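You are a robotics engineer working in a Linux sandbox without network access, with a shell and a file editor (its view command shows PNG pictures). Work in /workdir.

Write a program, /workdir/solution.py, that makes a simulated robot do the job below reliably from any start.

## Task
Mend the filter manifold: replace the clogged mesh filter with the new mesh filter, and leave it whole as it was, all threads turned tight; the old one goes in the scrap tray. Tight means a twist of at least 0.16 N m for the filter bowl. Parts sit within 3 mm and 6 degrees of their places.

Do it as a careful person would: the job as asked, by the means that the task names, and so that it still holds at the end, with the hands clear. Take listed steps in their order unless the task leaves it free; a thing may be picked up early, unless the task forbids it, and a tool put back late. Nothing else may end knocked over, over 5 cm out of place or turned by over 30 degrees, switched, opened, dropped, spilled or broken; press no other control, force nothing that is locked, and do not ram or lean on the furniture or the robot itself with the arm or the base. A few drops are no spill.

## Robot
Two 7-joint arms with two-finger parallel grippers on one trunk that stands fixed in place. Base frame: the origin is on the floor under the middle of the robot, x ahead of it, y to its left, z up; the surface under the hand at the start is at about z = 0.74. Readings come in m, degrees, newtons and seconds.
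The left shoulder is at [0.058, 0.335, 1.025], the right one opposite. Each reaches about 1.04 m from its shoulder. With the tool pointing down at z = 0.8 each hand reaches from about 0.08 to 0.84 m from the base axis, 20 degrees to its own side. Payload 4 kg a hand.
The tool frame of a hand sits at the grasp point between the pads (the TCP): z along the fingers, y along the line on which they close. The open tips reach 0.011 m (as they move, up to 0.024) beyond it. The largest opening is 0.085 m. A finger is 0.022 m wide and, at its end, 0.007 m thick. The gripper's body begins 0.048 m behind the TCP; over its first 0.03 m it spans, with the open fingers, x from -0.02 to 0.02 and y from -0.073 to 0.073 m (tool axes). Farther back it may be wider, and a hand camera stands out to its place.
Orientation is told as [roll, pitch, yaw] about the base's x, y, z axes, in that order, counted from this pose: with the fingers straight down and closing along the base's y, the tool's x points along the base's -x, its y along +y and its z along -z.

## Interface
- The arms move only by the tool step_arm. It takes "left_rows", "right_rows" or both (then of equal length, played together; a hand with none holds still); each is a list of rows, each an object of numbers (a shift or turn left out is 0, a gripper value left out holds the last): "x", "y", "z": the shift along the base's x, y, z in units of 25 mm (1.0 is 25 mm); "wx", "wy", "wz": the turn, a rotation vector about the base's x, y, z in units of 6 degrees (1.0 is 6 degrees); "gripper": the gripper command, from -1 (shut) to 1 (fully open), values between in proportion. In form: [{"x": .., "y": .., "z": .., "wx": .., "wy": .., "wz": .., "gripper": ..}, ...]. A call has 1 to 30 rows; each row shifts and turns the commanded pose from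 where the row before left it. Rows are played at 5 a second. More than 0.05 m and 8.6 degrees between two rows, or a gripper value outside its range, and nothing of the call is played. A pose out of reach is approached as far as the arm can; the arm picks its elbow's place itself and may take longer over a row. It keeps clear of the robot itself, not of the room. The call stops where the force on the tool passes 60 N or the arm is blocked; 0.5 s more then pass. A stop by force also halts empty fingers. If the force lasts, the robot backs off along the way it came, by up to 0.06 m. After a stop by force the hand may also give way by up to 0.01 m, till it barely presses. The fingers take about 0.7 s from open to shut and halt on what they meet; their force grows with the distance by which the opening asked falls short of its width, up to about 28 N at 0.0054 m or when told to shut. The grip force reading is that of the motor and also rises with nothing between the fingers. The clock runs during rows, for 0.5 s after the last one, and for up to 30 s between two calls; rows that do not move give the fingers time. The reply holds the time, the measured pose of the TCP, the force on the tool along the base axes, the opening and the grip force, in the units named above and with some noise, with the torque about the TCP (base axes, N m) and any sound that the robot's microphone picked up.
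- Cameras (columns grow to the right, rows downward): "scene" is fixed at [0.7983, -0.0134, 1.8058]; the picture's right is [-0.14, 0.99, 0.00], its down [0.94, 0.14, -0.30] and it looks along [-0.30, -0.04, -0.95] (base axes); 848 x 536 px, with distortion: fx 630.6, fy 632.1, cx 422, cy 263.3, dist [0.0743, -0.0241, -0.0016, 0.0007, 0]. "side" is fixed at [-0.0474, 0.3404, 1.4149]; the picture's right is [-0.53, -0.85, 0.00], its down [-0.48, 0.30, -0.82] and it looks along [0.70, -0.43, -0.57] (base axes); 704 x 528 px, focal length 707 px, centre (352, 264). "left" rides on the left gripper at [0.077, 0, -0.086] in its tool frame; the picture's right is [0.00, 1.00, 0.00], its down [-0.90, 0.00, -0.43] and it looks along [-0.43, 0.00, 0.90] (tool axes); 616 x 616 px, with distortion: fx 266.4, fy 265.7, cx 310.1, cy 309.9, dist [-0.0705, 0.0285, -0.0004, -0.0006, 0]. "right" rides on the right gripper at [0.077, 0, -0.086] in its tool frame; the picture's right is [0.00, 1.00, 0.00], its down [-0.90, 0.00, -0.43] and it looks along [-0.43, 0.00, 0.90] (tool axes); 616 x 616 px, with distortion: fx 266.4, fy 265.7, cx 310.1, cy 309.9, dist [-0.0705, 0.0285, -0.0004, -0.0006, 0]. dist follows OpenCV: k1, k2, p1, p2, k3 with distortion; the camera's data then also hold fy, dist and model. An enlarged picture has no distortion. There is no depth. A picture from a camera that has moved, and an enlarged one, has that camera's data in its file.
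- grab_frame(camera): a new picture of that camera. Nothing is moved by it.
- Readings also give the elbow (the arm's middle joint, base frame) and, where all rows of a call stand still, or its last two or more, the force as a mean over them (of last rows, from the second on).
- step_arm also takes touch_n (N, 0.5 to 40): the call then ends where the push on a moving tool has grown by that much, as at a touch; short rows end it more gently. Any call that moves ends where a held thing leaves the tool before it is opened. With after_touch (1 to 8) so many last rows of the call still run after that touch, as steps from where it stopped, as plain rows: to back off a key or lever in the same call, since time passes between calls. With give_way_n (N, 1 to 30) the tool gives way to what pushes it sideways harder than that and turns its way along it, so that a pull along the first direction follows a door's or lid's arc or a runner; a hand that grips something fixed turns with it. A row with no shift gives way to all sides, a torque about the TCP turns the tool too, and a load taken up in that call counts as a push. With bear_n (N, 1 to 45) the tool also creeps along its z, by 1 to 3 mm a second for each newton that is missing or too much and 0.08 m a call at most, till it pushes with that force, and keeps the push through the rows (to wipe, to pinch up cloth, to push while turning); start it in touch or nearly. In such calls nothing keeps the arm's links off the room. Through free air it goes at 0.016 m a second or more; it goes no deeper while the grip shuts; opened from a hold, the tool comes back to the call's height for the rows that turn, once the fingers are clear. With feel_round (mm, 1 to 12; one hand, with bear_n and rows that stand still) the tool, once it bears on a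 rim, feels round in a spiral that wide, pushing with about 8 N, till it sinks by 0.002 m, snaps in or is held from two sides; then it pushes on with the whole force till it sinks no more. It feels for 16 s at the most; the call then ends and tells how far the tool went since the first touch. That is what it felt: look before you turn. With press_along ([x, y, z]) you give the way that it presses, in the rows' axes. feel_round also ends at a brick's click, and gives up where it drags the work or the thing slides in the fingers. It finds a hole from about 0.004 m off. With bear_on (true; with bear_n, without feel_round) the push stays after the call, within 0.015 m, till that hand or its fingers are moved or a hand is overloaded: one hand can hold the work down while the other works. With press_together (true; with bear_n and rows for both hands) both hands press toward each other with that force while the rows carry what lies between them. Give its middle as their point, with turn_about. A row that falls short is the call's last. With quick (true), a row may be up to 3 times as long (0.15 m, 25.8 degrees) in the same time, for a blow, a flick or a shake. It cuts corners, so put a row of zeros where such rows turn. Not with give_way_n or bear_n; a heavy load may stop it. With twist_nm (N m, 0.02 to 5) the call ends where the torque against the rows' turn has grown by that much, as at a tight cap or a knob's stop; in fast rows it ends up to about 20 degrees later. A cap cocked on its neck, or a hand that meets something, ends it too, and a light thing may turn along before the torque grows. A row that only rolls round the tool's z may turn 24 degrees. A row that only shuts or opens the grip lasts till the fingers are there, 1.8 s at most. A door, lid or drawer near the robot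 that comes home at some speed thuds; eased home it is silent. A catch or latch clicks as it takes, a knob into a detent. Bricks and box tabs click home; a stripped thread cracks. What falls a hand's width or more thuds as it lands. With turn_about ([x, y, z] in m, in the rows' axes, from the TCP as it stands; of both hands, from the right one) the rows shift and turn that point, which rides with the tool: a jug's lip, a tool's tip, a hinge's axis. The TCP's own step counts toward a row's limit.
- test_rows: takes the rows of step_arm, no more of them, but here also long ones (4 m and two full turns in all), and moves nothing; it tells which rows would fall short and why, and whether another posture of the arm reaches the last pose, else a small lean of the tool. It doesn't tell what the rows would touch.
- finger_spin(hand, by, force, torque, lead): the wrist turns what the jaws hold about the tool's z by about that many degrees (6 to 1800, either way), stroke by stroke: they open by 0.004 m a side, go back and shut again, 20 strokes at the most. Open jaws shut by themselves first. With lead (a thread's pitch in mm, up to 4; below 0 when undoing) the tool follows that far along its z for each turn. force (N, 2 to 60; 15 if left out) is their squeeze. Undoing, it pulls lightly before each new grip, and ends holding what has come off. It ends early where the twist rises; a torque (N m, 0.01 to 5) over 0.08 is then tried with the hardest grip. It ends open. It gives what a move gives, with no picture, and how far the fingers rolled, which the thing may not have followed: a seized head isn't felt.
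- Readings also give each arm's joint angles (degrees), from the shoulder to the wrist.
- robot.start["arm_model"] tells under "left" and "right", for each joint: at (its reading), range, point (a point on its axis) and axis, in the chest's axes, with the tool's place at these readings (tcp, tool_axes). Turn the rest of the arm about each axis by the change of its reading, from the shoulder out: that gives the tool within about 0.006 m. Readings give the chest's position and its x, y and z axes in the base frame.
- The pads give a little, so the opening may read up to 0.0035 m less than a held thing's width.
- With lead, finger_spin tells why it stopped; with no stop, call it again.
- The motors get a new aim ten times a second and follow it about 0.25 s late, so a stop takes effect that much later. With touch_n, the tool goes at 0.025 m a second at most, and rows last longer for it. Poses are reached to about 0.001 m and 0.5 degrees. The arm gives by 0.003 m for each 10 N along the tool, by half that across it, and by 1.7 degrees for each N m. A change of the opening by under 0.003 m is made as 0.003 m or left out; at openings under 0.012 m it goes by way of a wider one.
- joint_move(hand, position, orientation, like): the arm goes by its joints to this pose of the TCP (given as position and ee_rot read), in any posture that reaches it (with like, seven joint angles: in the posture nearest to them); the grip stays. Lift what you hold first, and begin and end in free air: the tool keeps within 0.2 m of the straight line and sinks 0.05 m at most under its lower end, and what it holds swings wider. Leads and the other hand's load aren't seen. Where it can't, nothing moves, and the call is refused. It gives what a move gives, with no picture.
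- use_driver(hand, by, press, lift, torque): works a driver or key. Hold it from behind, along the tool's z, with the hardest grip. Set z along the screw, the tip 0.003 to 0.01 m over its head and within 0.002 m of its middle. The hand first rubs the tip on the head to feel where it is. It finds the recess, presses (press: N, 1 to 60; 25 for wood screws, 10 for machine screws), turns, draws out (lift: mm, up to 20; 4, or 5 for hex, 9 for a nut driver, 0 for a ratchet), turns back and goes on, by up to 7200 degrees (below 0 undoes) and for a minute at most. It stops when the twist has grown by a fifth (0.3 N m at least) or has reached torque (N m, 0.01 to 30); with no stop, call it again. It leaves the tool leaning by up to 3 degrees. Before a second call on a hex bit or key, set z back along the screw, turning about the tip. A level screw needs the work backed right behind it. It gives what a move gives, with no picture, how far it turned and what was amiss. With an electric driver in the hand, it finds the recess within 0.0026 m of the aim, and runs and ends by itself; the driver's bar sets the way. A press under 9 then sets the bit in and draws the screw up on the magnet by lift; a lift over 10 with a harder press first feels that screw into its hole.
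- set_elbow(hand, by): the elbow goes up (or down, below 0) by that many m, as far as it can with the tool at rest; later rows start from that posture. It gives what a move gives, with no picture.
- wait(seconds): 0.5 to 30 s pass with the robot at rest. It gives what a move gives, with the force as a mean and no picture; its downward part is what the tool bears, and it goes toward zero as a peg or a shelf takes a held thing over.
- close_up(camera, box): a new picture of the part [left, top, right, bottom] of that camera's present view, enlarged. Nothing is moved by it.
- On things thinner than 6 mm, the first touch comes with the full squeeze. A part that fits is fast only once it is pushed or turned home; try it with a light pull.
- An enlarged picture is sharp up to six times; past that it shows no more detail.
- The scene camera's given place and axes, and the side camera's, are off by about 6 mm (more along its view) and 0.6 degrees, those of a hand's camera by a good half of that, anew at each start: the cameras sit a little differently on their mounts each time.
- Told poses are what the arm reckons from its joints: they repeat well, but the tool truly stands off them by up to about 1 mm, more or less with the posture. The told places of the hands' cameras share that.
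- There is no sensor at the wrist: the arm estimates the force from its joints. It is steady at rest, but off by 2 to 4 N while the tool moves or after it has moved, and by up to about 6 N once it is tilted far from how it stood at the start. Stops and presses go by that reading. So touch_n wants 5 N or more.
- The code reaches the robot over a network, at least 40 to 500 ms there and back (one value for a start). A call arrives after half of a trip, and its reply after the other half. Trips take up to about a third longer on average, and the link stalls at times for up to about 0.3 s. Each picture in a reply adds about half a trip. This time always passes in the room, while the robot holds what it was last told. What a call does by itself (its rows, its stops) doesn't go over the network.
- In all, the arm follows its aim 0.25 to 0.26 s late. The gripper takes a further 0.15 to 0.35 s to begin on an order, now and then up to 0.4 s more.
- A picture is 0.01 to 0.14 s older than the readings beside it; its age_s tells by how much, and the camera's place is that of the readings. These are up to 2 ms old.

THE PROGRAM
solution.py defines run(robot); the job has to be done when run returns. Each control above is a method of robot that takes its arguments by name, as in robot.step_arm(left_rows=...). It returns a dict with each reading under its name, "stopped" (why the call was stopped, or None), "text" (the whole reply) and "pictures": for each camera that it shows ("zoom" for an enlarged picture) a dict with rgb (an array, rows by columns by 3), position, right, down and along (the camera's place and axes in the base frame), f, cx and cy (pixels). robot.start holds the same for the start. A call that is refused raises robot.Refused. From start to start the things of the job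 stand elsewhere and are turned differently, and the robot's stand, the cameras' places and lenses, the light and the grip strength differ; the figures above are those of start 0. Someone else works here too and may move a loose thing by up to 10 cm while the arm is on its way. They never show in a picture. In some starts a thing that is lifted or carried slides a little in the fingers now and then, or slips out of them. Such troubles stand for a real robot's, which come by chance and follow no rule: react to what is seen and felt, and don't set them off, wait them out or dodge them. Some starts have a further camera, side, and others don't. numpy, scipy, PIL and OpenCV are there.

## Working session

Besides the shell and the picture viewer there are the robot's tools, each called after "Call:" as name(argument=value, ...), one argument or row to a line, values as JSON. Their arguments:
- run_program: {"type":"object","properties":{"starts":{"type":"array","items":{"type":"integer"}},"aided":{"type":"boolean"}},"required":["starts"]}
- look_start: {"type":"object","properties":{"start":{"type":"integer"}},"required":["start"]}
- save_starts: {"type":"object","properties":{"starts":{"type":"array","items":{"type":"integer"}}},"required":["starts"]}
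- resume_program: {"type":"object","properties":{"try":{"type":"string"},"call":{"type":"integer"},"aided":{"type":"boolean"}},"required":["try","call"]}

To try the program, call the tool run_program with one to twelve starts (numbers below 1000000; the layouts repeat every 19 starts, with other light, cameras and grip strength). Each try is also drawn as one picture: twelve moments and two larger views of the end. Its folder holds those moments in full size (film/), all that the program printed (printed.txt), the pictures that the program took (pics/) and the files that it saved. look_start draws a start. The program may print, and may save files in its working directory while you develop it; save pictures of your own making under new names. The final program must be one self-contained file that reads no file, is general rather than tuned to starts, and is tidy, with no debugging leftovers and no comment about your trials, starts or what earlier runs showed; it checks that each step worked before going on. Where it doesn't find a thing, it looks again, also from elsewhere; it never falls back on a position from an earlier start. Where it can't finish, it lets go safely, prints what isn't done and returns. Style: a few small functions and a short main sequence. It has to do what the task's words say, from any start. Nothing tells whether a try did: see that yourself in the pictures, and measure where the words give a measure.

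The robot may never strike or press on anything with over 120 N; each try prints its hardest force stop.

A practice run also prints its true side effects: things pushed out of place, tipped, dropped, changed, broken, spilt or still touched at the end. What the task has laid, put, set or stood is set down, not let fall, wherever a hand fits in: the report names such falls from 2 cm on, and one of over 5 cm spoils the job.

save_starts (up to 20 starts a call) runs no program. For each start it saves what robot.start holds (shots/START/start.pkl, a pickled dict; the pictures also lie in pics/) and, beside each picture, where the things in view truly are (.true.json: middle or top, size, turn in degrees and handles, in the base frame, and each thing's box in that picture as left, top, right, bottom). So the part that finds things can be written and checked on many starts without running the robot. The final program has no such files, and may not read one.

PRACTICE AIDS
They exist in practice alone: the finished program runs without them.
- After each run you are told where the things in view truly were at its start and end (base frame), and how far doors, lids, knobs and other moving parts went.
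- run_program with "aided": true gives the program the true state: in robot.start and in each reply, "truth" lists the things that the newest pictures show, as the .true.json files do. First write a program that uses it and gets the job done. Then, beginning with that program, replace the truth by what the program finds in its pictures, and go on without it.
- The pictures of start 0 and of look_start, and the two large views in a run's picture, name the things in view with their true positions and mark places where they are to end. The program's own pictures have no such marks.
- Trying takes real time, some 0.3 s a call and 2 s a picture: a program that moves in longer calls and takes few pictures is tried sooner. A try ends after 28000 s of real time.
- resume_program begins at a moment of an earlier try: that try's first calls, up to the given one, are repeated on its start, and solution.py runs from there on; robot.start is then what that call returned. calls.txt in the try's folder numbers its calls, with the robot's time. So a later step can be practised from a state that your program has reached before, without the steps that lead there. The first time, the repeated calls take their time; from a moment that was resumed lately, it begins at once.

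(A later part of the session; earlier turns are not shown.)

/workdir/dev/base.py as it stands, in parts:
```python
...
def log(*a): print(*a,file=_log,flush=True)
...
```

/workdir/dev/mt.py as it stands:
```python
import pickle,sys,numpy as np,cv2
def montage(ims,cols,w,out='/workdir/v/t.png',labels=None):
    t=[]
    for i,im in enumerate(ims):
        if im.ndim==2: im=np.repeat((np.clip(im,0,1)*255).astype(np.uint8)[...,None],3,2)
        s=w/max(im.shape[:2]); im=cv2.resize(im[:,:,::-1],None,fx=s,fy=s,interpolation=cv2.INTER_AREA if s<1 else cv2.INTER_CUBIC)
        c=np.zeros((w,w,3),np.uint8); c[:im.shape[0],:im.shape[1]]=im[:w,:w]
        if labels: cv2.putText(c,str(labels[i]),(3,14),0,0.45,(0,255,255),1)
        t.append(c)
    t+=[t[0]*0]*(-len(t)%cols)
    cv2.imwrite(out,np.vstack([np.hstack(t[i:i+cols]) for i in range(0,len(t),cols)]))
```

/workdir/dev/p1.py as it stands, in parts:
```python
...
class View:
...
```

View /workdir/v/t.png

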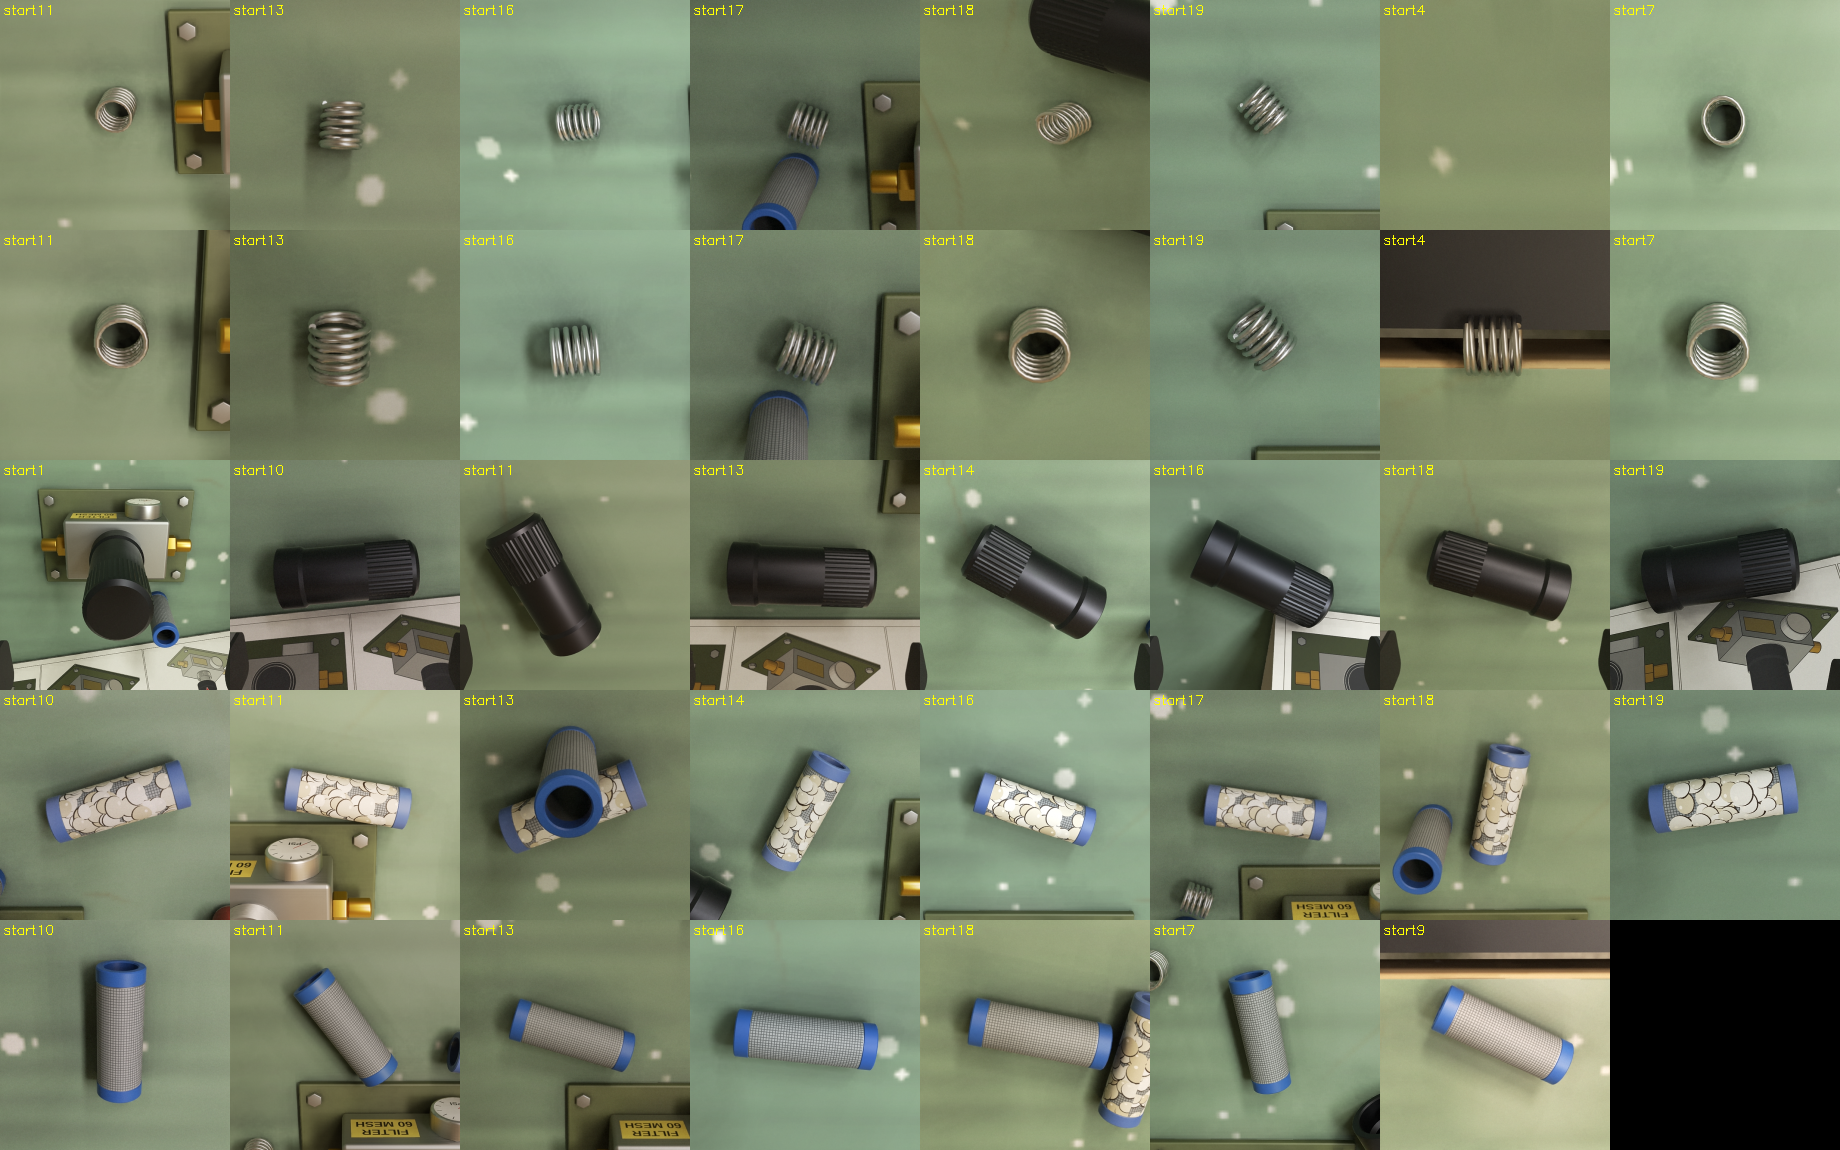

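```bash
cd /workdir; cat > /tmp/a.py <<'E'
import sys,glob; sys.path.insert(0,'/workdir/dev')
from mt import *
from p1 import *
def ramp(x,a,b): return np.clip((x-a)/(b-a),0,1).astype(np.float32)
ims=[];L=[]
for d,tags in (('007_start0',['cal','gripped filter bowl','over filter spring','old lifted','new over stem']),('008_start11',['near filter bowl','near filter spring','search filter spring','near new mesh filter','search']),('008_start13',['near filter bowl','near filter spring'])):
    SH=pickle.load(open('runs/'+d+'/shots.pkl','rb'))
    v=View(SH[1]['pic']); ref=np.median(v.rgb[:300].reshape(-1,3),0); print(ref)
    for k in tags:
        s=[s for s in SH if s['tag'].startswith(k)][0]
        v=View(s['zoom'] if k!='search' else s['pic'])
        n=cv2.GaussianBlur(v.rgb.astype(np.float32),(0,0),1)/ref*[.85,1,.8]
        r,g,b=n.transpose(2,0,1)
        if 'bowl' in k or k=='cal': m=ramp(n.max(2),.5,.35)
        elif 'spring' in k or k=='search':
            p=[t for t in s['truth'] if t['name']==('filter spring' if k!='search' else 'filter bowl')][0]['centre']
            mm=v.f[0]/((p-v.origin)@v.axes[:,2])*1e-3
            lg=np.log(v.rgb.astype(np.float32).mean(2)+20)
            band=cv2.GaussianBlur(lg,(0,0),.3*mm)-cv2.GaussianBlur(lg,(0,0),.8*mm)
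            m=ramp(cv2.GaussianBlur(np.abs(band),(0,0),.7*mm),.02,.05)
        else: m=ramp((b-r)/(b+r+.15),.06,.16)
        ims+=[v.rgb,m];L+=[k,'']
montage(ims,6,300,labels=L)
E
python3 /tmp/a.py
```

```text
[135. 154. 132.]
[146. 153. 119.]
[118. 125.  96.]
```

View /workdir/v/t.png

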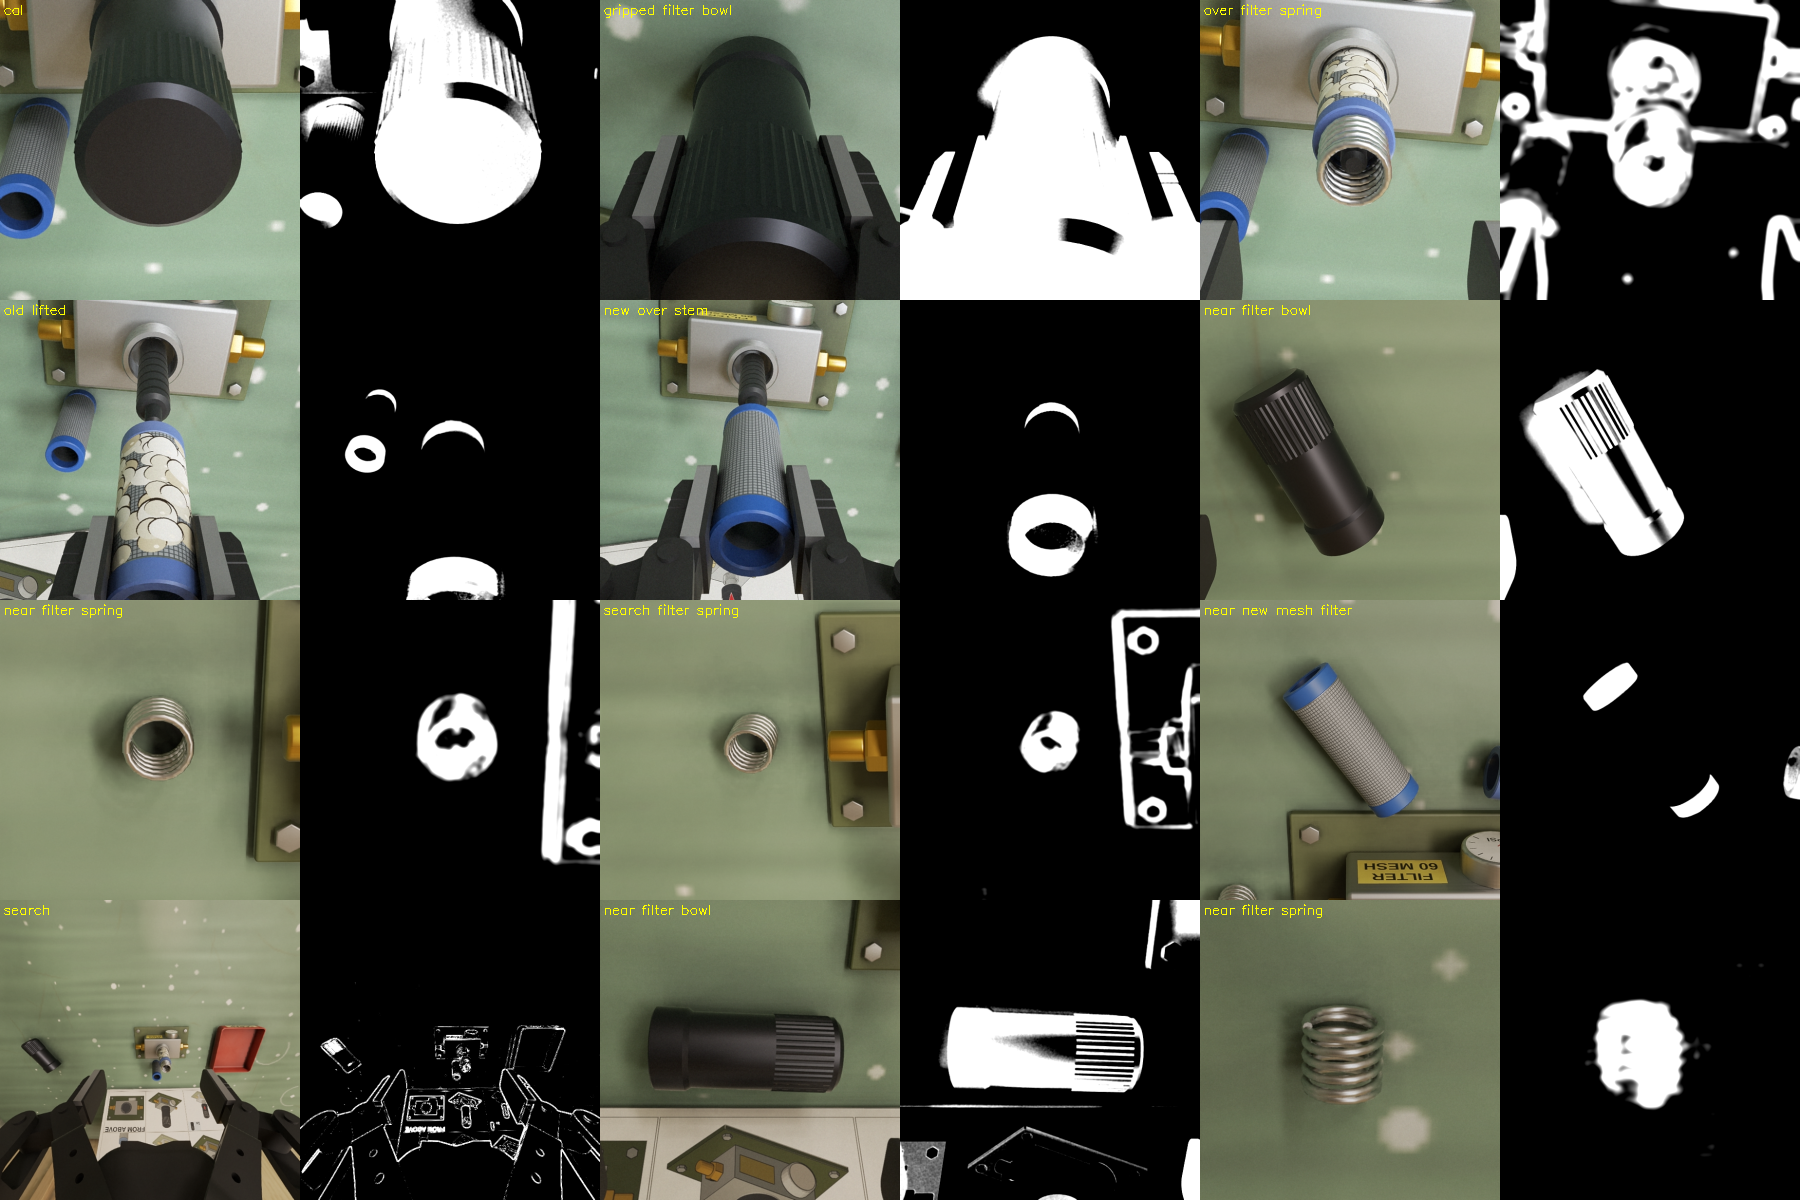

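```bash
cd /workdir && ls -la . dev && cat dev/base.py && cat dev/e3.py
```

```text
.:
total 40
drwxr-xr-x  8 agent agent 4096 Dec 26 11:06 .
drwxr-xr-x 22 root  root  4096 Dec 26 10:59 ..
drwxr-xr-x  2 agent agent 4096 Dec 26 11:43 dev
drwxr-xr-x  2 agent agent 4096 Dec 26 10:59 pics
drwxr-xr-x 32 agent agent 4096 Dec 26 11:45 runs
drwxr-xr-x 21 agent agent 4096 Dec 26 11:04 shots
-rw-r--r--  1 agent agent 8171 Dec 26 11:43 solution.py
drwxr-xr-x  3 agent agent 4096 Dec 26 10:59 start0
drwxr-xr-x  2 agent agent 4096 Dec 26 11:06 v

dev:
total 60
drwxr-xr-x 2 agent agent 4096 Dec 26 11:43 .
drwxr-xr-x 8 agent agent 4096 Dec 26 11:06 ..
-rw-r--r-- 1 agent agent 2516 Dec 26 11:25 base.py
-rw-r--r-- 1 agent agent 1020 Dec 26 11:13 e1.py
-rw-r--r-- 1 agent agent  980 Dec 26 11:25 e2.py
-rw-r--r-- 1 agent agent 7181 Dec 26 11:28 e3.py
-rw-r--r-- 1 agent agent 5655 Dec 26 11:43 e4.py
-rw-r--r-- 1 agent agent  696 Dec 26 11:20 m.py
-rw-r--r-- 1 agent agent  892 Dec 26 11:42 mounts.pkl
-rw-r--r-- 1 agent agent  648 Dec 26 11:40 mt.py
-rw-r--r-- 1 agent agent 3178 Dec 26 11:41 p1.py
-rwxr-xr-x 1 agent agent  366 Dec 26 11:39 sh.sh
-rw-r--r-- 1 agent agent  946 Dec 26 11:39 slips.py
import numpy as np, cv2
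from scipy.spatial.transform import Rotation as Rot
R0=np.diag([-1.,1,-1])
class Arm:
    def __init__(s,robot,side):
        s.r=robot; s.side=side; s.last=robot.start
    def take(s,r):
        s.last=r; return r
    @property
    def pos(s): return np.array(s.last[s.side+'_position'])
    @property
    def rot(s): return Rot.from_euler('xyz',s.last[s.side+'_ee_rot'],degrees=True)
    def show(s,tag=''):
        r=s.last;h=s.side
        print(tag,h,'t',r['clock'],'p',r[h+'_position'],'r',r[h+'_ee_rot'],'F',r[h+'_contact_force'],'T',r[h+'_torque'],'gap',r[h+'_finger_gap'],r[h+'_finger_force'],'j',r[h+'_joint angles'],'stop',r['stopped'],'pics',list(r.get('pictures',{})))
    def rows(s,rows,**k):
        return s.take(s.r.step_arm(**{s.side+'_rows':rows},**k))
    def shift(s,d,w=(0,0,0),step=0.03,turn=8,grip=None,**k):
        d=np.array(d,float);w=np.array(w,float)
        n=int(max(1,np.ceil(np.linalg.norm(d)/step),np.ceil(np.linalg.norm(w)/turn)))
        row=dict(zip(('x','y','z','wx','wy','wz'),map(float,np.r_[d/n/.025,w/n/6])))
        if grip is not None: row['gripper']=grip
        while n>0:
            r=s.rows([row]*min(n,30),**k); n-=30
            if r['stopped']: break
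        return r
    def go(s,p,yaw=None,rot=None,**k):
        w=(0,0,0)
        if yaw is not None: rot=(0,0,yaw)
        if rot is not None: w=(Rot.from_euler('xyz',rot,degrees=True)*s.rot.inv()).as_rotvec(degrees=True)
        return s.shift(np.array(p)-s.pos,w,**k)
    def grip(s,g):
        return s.rows([{'gripper':g}])
def thing(r,name,key='centre'):
    for t in r['truth']:
        if t['name']==name and key in t: return t
def extra(r):
    ks=[k for k in r if k not in('text','pictures','truth')]
    return '\n'.join(l for l in r['text'].split('\n') if not any(l.startswith(k+':') for k in ks))
_log=open('log.txt','w')
def log(*a): print(*a,file=_log,flush=True)
def brief(R,tag):
    r=R.last
    log(tag,'t',r['clock'],'p',r['right_position'],'r',r['right_ee_rot'],'F',r['right_contact_force'],'T',r['right_torque'][2],'gap',r['right_finger_gap'],r['right_finger_force'],'j7',r['right_joint angles'][6],'|',(r['stopped'] or '')[:200],{k:v for k,v in r.items() if not k.startswith(('left','right','chest','text','pictures','truth','clock','stopped'))} or '')
def truth(robot,*names,cam='right'):
    r=robot.grab_frame(camera=cam)
    out=[thing(r,n) for n in names]
    for n,t in zip(names,out): log('     ',n,t and (t['centre'],t['yaw'],t['tilt']))
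    return out[0]
import json
S=np.array([0.06,-0.335,1.025])
def az(p): return np.degrees(np.arctan2(p[1]-S[1],p[0]-S[0]))
def tilt_for(ps,yaw=None):
    for t in range(0,45,3):
        ok=True
        for p in ps:
            y=np.radians(az(p)-25 if yaw is None else yaw); a=np.radians(t)
            z=np.array([np.sin(a)*np.cos(y),np.sin(a)*np.sin(y),-np.cos(a)])
            if np.linalg.norm(np.array(p)-0.3095*z-S)>0.722: ok=False
        if ok: return t
def G(w): return 2*w/0.085-1
SH=[]
def shot(robot,R,tag,p=None,half=70):
    r=robot.grab_frame(camera='right'); pic=r['pictures']['right']
    rec=dict(tag=tag,truth=r['truth'],pos=R.pos.tolist(),rot=R.last['right_ee_rot'],gap=R.last['right_finger_gap'],pic=pic)
    log('     ',tag,[(t['name'][:10],t['centre'],t['tilt']) for t in r['truth'] if 'filter' in t['name']])
    if p is not None:
        v=np.array(p)-pic['position']; z=v@pic['along']
        u=pic['cx']+pic['f']*(v@pic['right'])/z; w=pic['cy']+pic['f']*(v@pic['down'])/z
        u=np.clip(u,half,616-half);w=np.clip(w,half,616-half)
        rec['zoom']=robot.close_up(camera='right',box=[int(u-half),int(w-half),int(u+half),int(w+half)])['pictures']['zoom']
    SH.append(rec); return r
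def where(robot,R,name,tag,p=None,half=70):
    t=thing(shot(robot,R,tag,p,half),name)
    if t is None: t=thing(robot.grab_frame(camera='scene'),name)
    return np.array(t['centre']),t['tilt']
def goto(R,p,yaw,tilt,**k):
    R.go(p,rot=(0,-tilt,yaw),**k)
    if np.linalg.norm(R.pos-p)>0.0015 and not R.last['stopped']: R.go(p,rot=(0,-tilt,yaw))
def pick(robot,R,name,p,dz,yaw,tilt,w,up):
    for i in range(3):
        goto(R,np.r_[p[:2],p[2]+dz+up],yaw,tilt,step=.04,grip=G(w+0.03))
        q,tl=where(robot,R,name,'over '+name,p)
        moved=np.linalg.norm(q-p)>0.004; p=q
        if tl>20: raise RuntimeError('fallen '+name)
        if not moved: break
        log('MOVED',name,q)
    goto(R,p+[0,0,dz],yaw,tilt,step=.015); brief(R,'at '+name)
    shot(robot,R,'around '+name,p,100)
    R.grip(-1); brief(R,'grip')
    shot(robot,R,'gripped '+name,p,100)
    return p
def job(robot):
    R=Arm(robot,'right'); L=Arm(robot,'left')
    b=np.array(thing(robot.start,'filter bowl')['centre']); tray=np.array(thing(robot.start,'scrap tray','top')['top'])
    L.go([0.36,0.48,1.12],50,step=.045)
    goto(R,np.array([0.45,-0.1,1.1]),0,10,step=.045)
    n,_=where(robot,R,'new mesh filter','survey')
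    R.go([b[0]-.03,b[1],0.99],0,step=.045); shot(robot,R,'cal',b+[0,0,.05],50)
    R.shift([0,0,0],[0,0,-90],turn=23.9); shot(robot,R,'cal',b+[0,0,.05],50)
    R.shift([0.03,0,-0.05])
    R.shift([0,0,0],[0,0,-90],turn=23.9); shot(robot,R,'cal',b+[0,0,.05],70)
    R.shift([0,0,0],[0,0,-110],turn=23.9); shot(robot,R,'cal',b+[0,0,.05],70)
    R.shift(np.r_[b[:2],0.864]-R.pos,step=0.02,grip=0.5); brief(R,'down')
    shot(robot,R,'around bowl')
    roll=lambda a:[{'wz':a/13/6}]*13
    for i in range(7):
        R.rows([{'gripper':-1}]+roll(300)); brief(R,'undo')
        if i>=4:
            z=R.pos[2]; R.shift([0,0,0.012],step=.003,touch_n=12); brief(R,'pull')
            shot(robot,R,'pull')
            if not R.last['stopped']: break
            R.shift([0,0,z-R.pos[2]])
        R.rows([{'gripper':.5},{'z':0.0017/.025}]+roll(-300))
    R.shift([0,0,0.972-R.pos[2]],step=.008); brief(R,'lifted')
    shot(robot,R,'bowl lifted')
    c=[b[:2]+0.17*np.array([np.cos(a),np.sin(a)]) for a in np.radians(np.arange(150,281,10))]
    c=[x for x in c if np.linalg.norm(x-n[:2])>0.13 and np.linalg.norm(x-tray[:2])>0.17]
    pb=c[0]; ps=c[-1]
    R.go(np.r_[pb,0.972],az(pb)-25,step=.03); brief(R,'carried')
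    q,_=where(robot,R,'filter bowl','bowl carried')
    R.shift([0,0,0.803-q[2]],step=.02); R.shift([0,0,-0.02],step=.002,touch_n=6); brief(R,'set')
    R.grip(.6); R.shift([0,0,0.10]); shot(robot,R,'bowl set')
    # spring
    R.shift([0,0,0.95-R.pos[2]])
    y=az(b)-25
    pick(robot,R,'filter spring',np.r_[b[:2],0.874],0.0165,y,0,0.022,0.05)
    R.shift([0,0,0.04],step=.008); brief(R,'up')
    R.go(np.r_[ps,0.93],az(ps)-25,step=.03)
    q,_=where(robot,R,'filter spring','spring carried',R.pos,100)
    R.shift([0,0,0.76-q[2]],step=.02); R.shift([0,0,-0.02],step=.002,touch_n=6); brief(R,'set')
    R.grip(G(.045)); R.shift([0,0,0.06]); shot(robot,R,'spring set',np.r_[ps,.75])
    R.shift([0,0,0.93-R.pos[2]])
    # old
    t=tilt_for([np.r_[b[:2],.965],np.r_[tray[:2],.87]]); log('tilt',t)
    pick(robot,R,'clogged mesh filter',np.r_[b[:2],0.826],0.032,y,t,0.026,0.06)
    for i in range(3):
        R.shift([0,0,0.004],step=.002); brief(R,'up')
    R.shift([0,0,0.965-R.pos[2]],step=.008); brief(R,'up')
    shot(robot,R,'old lifted',np.r_[b[:2],.9],100)
    m=(b[:2]+tray[:2])/2-[0.04,0]
    goto(R,np.r_[m,.94],y,t,step=.03); goto(R,np.r_[tray[:2],.87],az(tray)-25,t,step=.03); brief(R,'over tray')
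    q,_=where(robot,R,'clogged mesh filter','old carried')
    R.shift([0,0,0.791-q[2]],step=.02); R.shift([0,0,-0.02],step=.002,touch_n=6); brief(R,'set')
    R.grip(G(.05)); R.shift([0,0,0.06]); shot(robot,R,'old set')
    goto(R,np.r_[m,.94],y,t,step=.03)
    goto(R,np.r_[b[:2],.93],y,t,step=.03); shot(robot,R,'stem',np.r_[b[:2],.84],80)
    # new
    n,_=where(robot,R,'new mesh filter','look')
    t=tilt_for([np.r_[b[:2],.965],np.r_[n[:2],.9]]); log('tilt',t)
    goto(R,np.r_[n[:2],.92],az(n)-25,t,step=.03)
    n=pick(robot,R,'new mesh filter',n,0.032,az(n)-25,t,0.026,0.07)
    R.shift([0,0,0.09],step=.015)
    goto(R,np.r_[(n[:2]+b[:2])/2,.965],y,t,step=.03)
    goto(R,np.r_[b[:2],.965],y,t,step=.03)
    q,tl=where(robot,R,'new mesh filter','new over stem',np.r_[b[:2],.92],110)
    R.shift(np.r_[b[:2]-q[:2],0]); 
    R.shift([0,0,0.820-q[2]],step=.004,touch_n=10); brief(R,'insert')
    shot(robot,R,'inserted')
    R.grip(G(.05)); R.shift([0,0,0.06]); shot(robot,R,'new set',np.r_[b[:2],.85])
    # spring back
    q,_=where(robot,R,'filter spring','look')
    R.go(np.r_[q[:2],0.92],az(ps)-25,step=.03)
    pick(robot,R,'filter spring',q,0.0165,az(ps)-25,0,0.022,0.06)
    R.shift([0,0,0.92-R.pos[2]],step=.02)
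    goto(R,np.r_[b[:2],.92],y,0,step=.03)
    q,tl=where(robot,R,'filter spring','spring over stem',np.r_[b[:2],.895],100)
    R.shift(np.r_[b[:2]-q[:2],0]); 
    R.shift([0,0,0.871-q[2]],step=.002,touch_n=6); brief(R,'insert')
    R.grip(G(.05)); R.shift([0,0,0.05]); shot(robot,R,'spring back',np.r_[b[:2],.87])
    # bowl
    q,_=where(robot,R,'filter bowl','look')
    pick(robot,R,'filter bowl',q,0.023,az(pb)-25,0,0.04,0.09)
    R.shift([0,0,0.972-R.pos[2]],step=.02)
    goto(R,np.r_[b[:2],.972],az(b)-20,0,step=.03)
    q,tl=where(robot,R,'filter bowl','bowl over stem')
    R.shift(np.r_[b[:2]-q[:2],0]); 
    R.shift([0,0,0.845-q[2]],step=.004,touch_n=8); brief(R,'insert')
    shot(robot,R,'bowl on')
    for i in range(7):
        R.rows([{'gripper':-1}]+roll(-290)); brief(R,'do')
        truth(robot,'filter bowl')
        R.rows([{'gripper':.5},{'z':-0.0016/.025*(i<5)}]+(roll(290) if i<6 else []))
    R.shift([0,0,0.08]); shot(robot,R,'end')
def run(robot):
    import pickle,traceback
    try: job(robot)
    except Exception: log(traceback.format_exc()); print('failed')
    pickle.dump(SH,open('shots.pkl','wb'))
```

```bash
cd /workdir && cat dev/p1.py && cat dev/mt.py && ls runs | head -80
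```

```text
import numpy as np, cv2
from scipy.optimize import least_squares
from scipy.spatial.transform import Rotation as Rot
TABLE=0.74
class View:
    def __init__(self, pic, mount=np.zeros(6)):
        self.pic=pic; self.rgb=pic['rgb']
        told=np.column_stack([pic['right'],pic['down'],pic['along']])
        self.origin=pic['position']+told@mount[:3]
        self.axes=told@Rot.from_rotvec(mount[3:]).as_matrix()
        self.f=np.array([pic['f'],pic.get('fy',pic['f'])]); self.c=np.array([pic['cx'],pic['cy']])
        self.dist=np.array(pic.get('dist',np.zeros(5)),float)
    def project(self,points):
        q=(np.asarray(points)-self.origin)@self.axes
        xy=q[...,:2]/np.maximum(q[...,2:],1e-3)
        x,y=xy[...,0],xy[...,1]; r2=np.minimum(x*x+y*y,4); k1,k2,p1,p2,k3=self.dist
        s=1+r2*(k1+r2*(k2+r2*k3))
        return np.stack([x*s+2*p1*x*y+p2*(r2+2*x*x), y*s+p1*(r2+2*y*y)+2*p2*x*y],-1)*self.f+self.c
    def rays(self,px):
        K=np.array([[self.f[0],0,self.c[0]],[0,self.f[1],self.c[1]],[0,0,1]])
        xy=cv2.undistortPointsIter(np.asarray(px,float).reshape(-1,1,2),K,self.dist,None,None,(3,20,1e-9))[:,0]
        return np.c_[xy,np.ones(len(xy))]@self.axes.T
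    def on_plane(self,px,z):
        d=self.rays(px); return self.origin+d*((z-self.origin[2])/d[:,2:])
    def sample(self,image,points,outside=0):
        px=self.project(points).astype(np.float32)
        return cv2.remap(image,px[...,0],px[...,1],cv2.INTER_LINEAR,borderValue=outside)
def grid(c,half,step,z):
    a=np.arange(-half,half,step); x,y=np.meshgrid(c[0]+a,c[1]+a,indexing='ij')
    return np.dstack([x,y,np.full_like(x,z)])
def calibrate(pics,centre,verbose=False):
    g=grid(centre,0.3,0.001,TABLE); views=[View(p) for p in pics]; tops=[];oks=[]
    for v in views:
        top=v.sample(v.rgb,g).astype(np.float32)+1
        grey=top.mean(2); 
        back=cv2.medianBlur(top.astype(np.uint8),41).astype(np.float32)+1
        ok=(cv2.erode(grey,np.ones((25,25)))>0.75*back.mean(2))&(back[...,1]>1.08*back[...,0])&(back.mean(2)>40)
        tops.append(np.clip(128*grey/back.mean(2),0,255).astype(np.uint8)); oks.append(ok)
    pairs=[]
    for i in range(len(views)):
        for j in range(i):
            a=cv2.goodFeaturesToTrack(tops[i],60,0.03,12,mask=(oks[i]&oks[j]).astype(np.uint8),blockSize=7)
            if a is None: continue
            b,st,_=cv2.calcOpticalFlowPyrLK(tops[i],tops[j],a,None,winSize=(21,21),maxLevel=2)
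            a,b=a[st[:,0]>0,0],b[st[:,0]>0,0]
            w=lambda p:g[0,0]+0.001*np.c_[p[:,::-1],np.zeros(len(p))]
            if len(a): pairs.append((i,j,views[i].project(w(a)),views[j].project(w(b))))
    def res(m):
        vs=[View(p,m) for p in pics]
        return np.concatenate([(vs[i].on_plane(a,TABLE)-vs[j].on_plane(b,TABLE))[:,:2].ravel() for i,j,a,b in pairs]+[m*[.05,.05,.05,.03,.03,.03]])
    m=np.zeros(6)
    for s in (0.003,0.0004):
        m=least_squares(res,m,loss='cauchy',f_scale=s,x_scale=0.003).x
    r=np.abs(res(m))
    if verbose: print(len(r)//2,'med0 %.2f med %.2f in %.2f'%(np.median(np.abs(res(m*0)))*1e3,np.median(r)*1e3,np.mean(r<0.001)),np.round(m[:3]*1e3,2),np.round(np.degrees(m[3:]),2))
    return m
import pickle,sys,numpy as np,cv2
def montage(ims,cols,w,out='/workdir/v/t.png',labels=None):
    t=[]
    for i,im in enumerate(ims):
        if im.ndim==2: im=np.repeat((np.clip(im,0,1)*255).astype(np.uint8)[...,None],3,2)
        s=w/max(im.shape[:2]); im=cv2.resize(im[:,:,::-1],None,fx=s,fy=s,interpolation=cv2.INTER_AREA if s<1 else cv2.INTER_CUBIC)
        c=np.zeros((w,w,3),np.uint8); c[:im.shape[0],:im.shape[1]]=im[:w,:w]
        if labels: cv2.putText(c,str(labels[i]),(3,14),0,0.45,(0,255,255),1)
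        t.append(c)
    t+=[t[0]*0]*(-len(t)%cols)
    cv2.imwrite(out,np.vstack([np.hstack(t[i:i+cols]) for i in range(0,len(t),cols)]))
002_start1
003_start8
004_start8
005_start12
005_start3
005_start8
006_start14
006_start2
006_start7
006_start9
007_start0
007_start12
007_start15
007_start2
007_start3
007_start5
007_start6
007_start8
008_start1
008_start10
008_start11
008_start13
008_start14
008_start16
008_start17
008_start18
008_start19
008_start4
008_start7
008_start9
```

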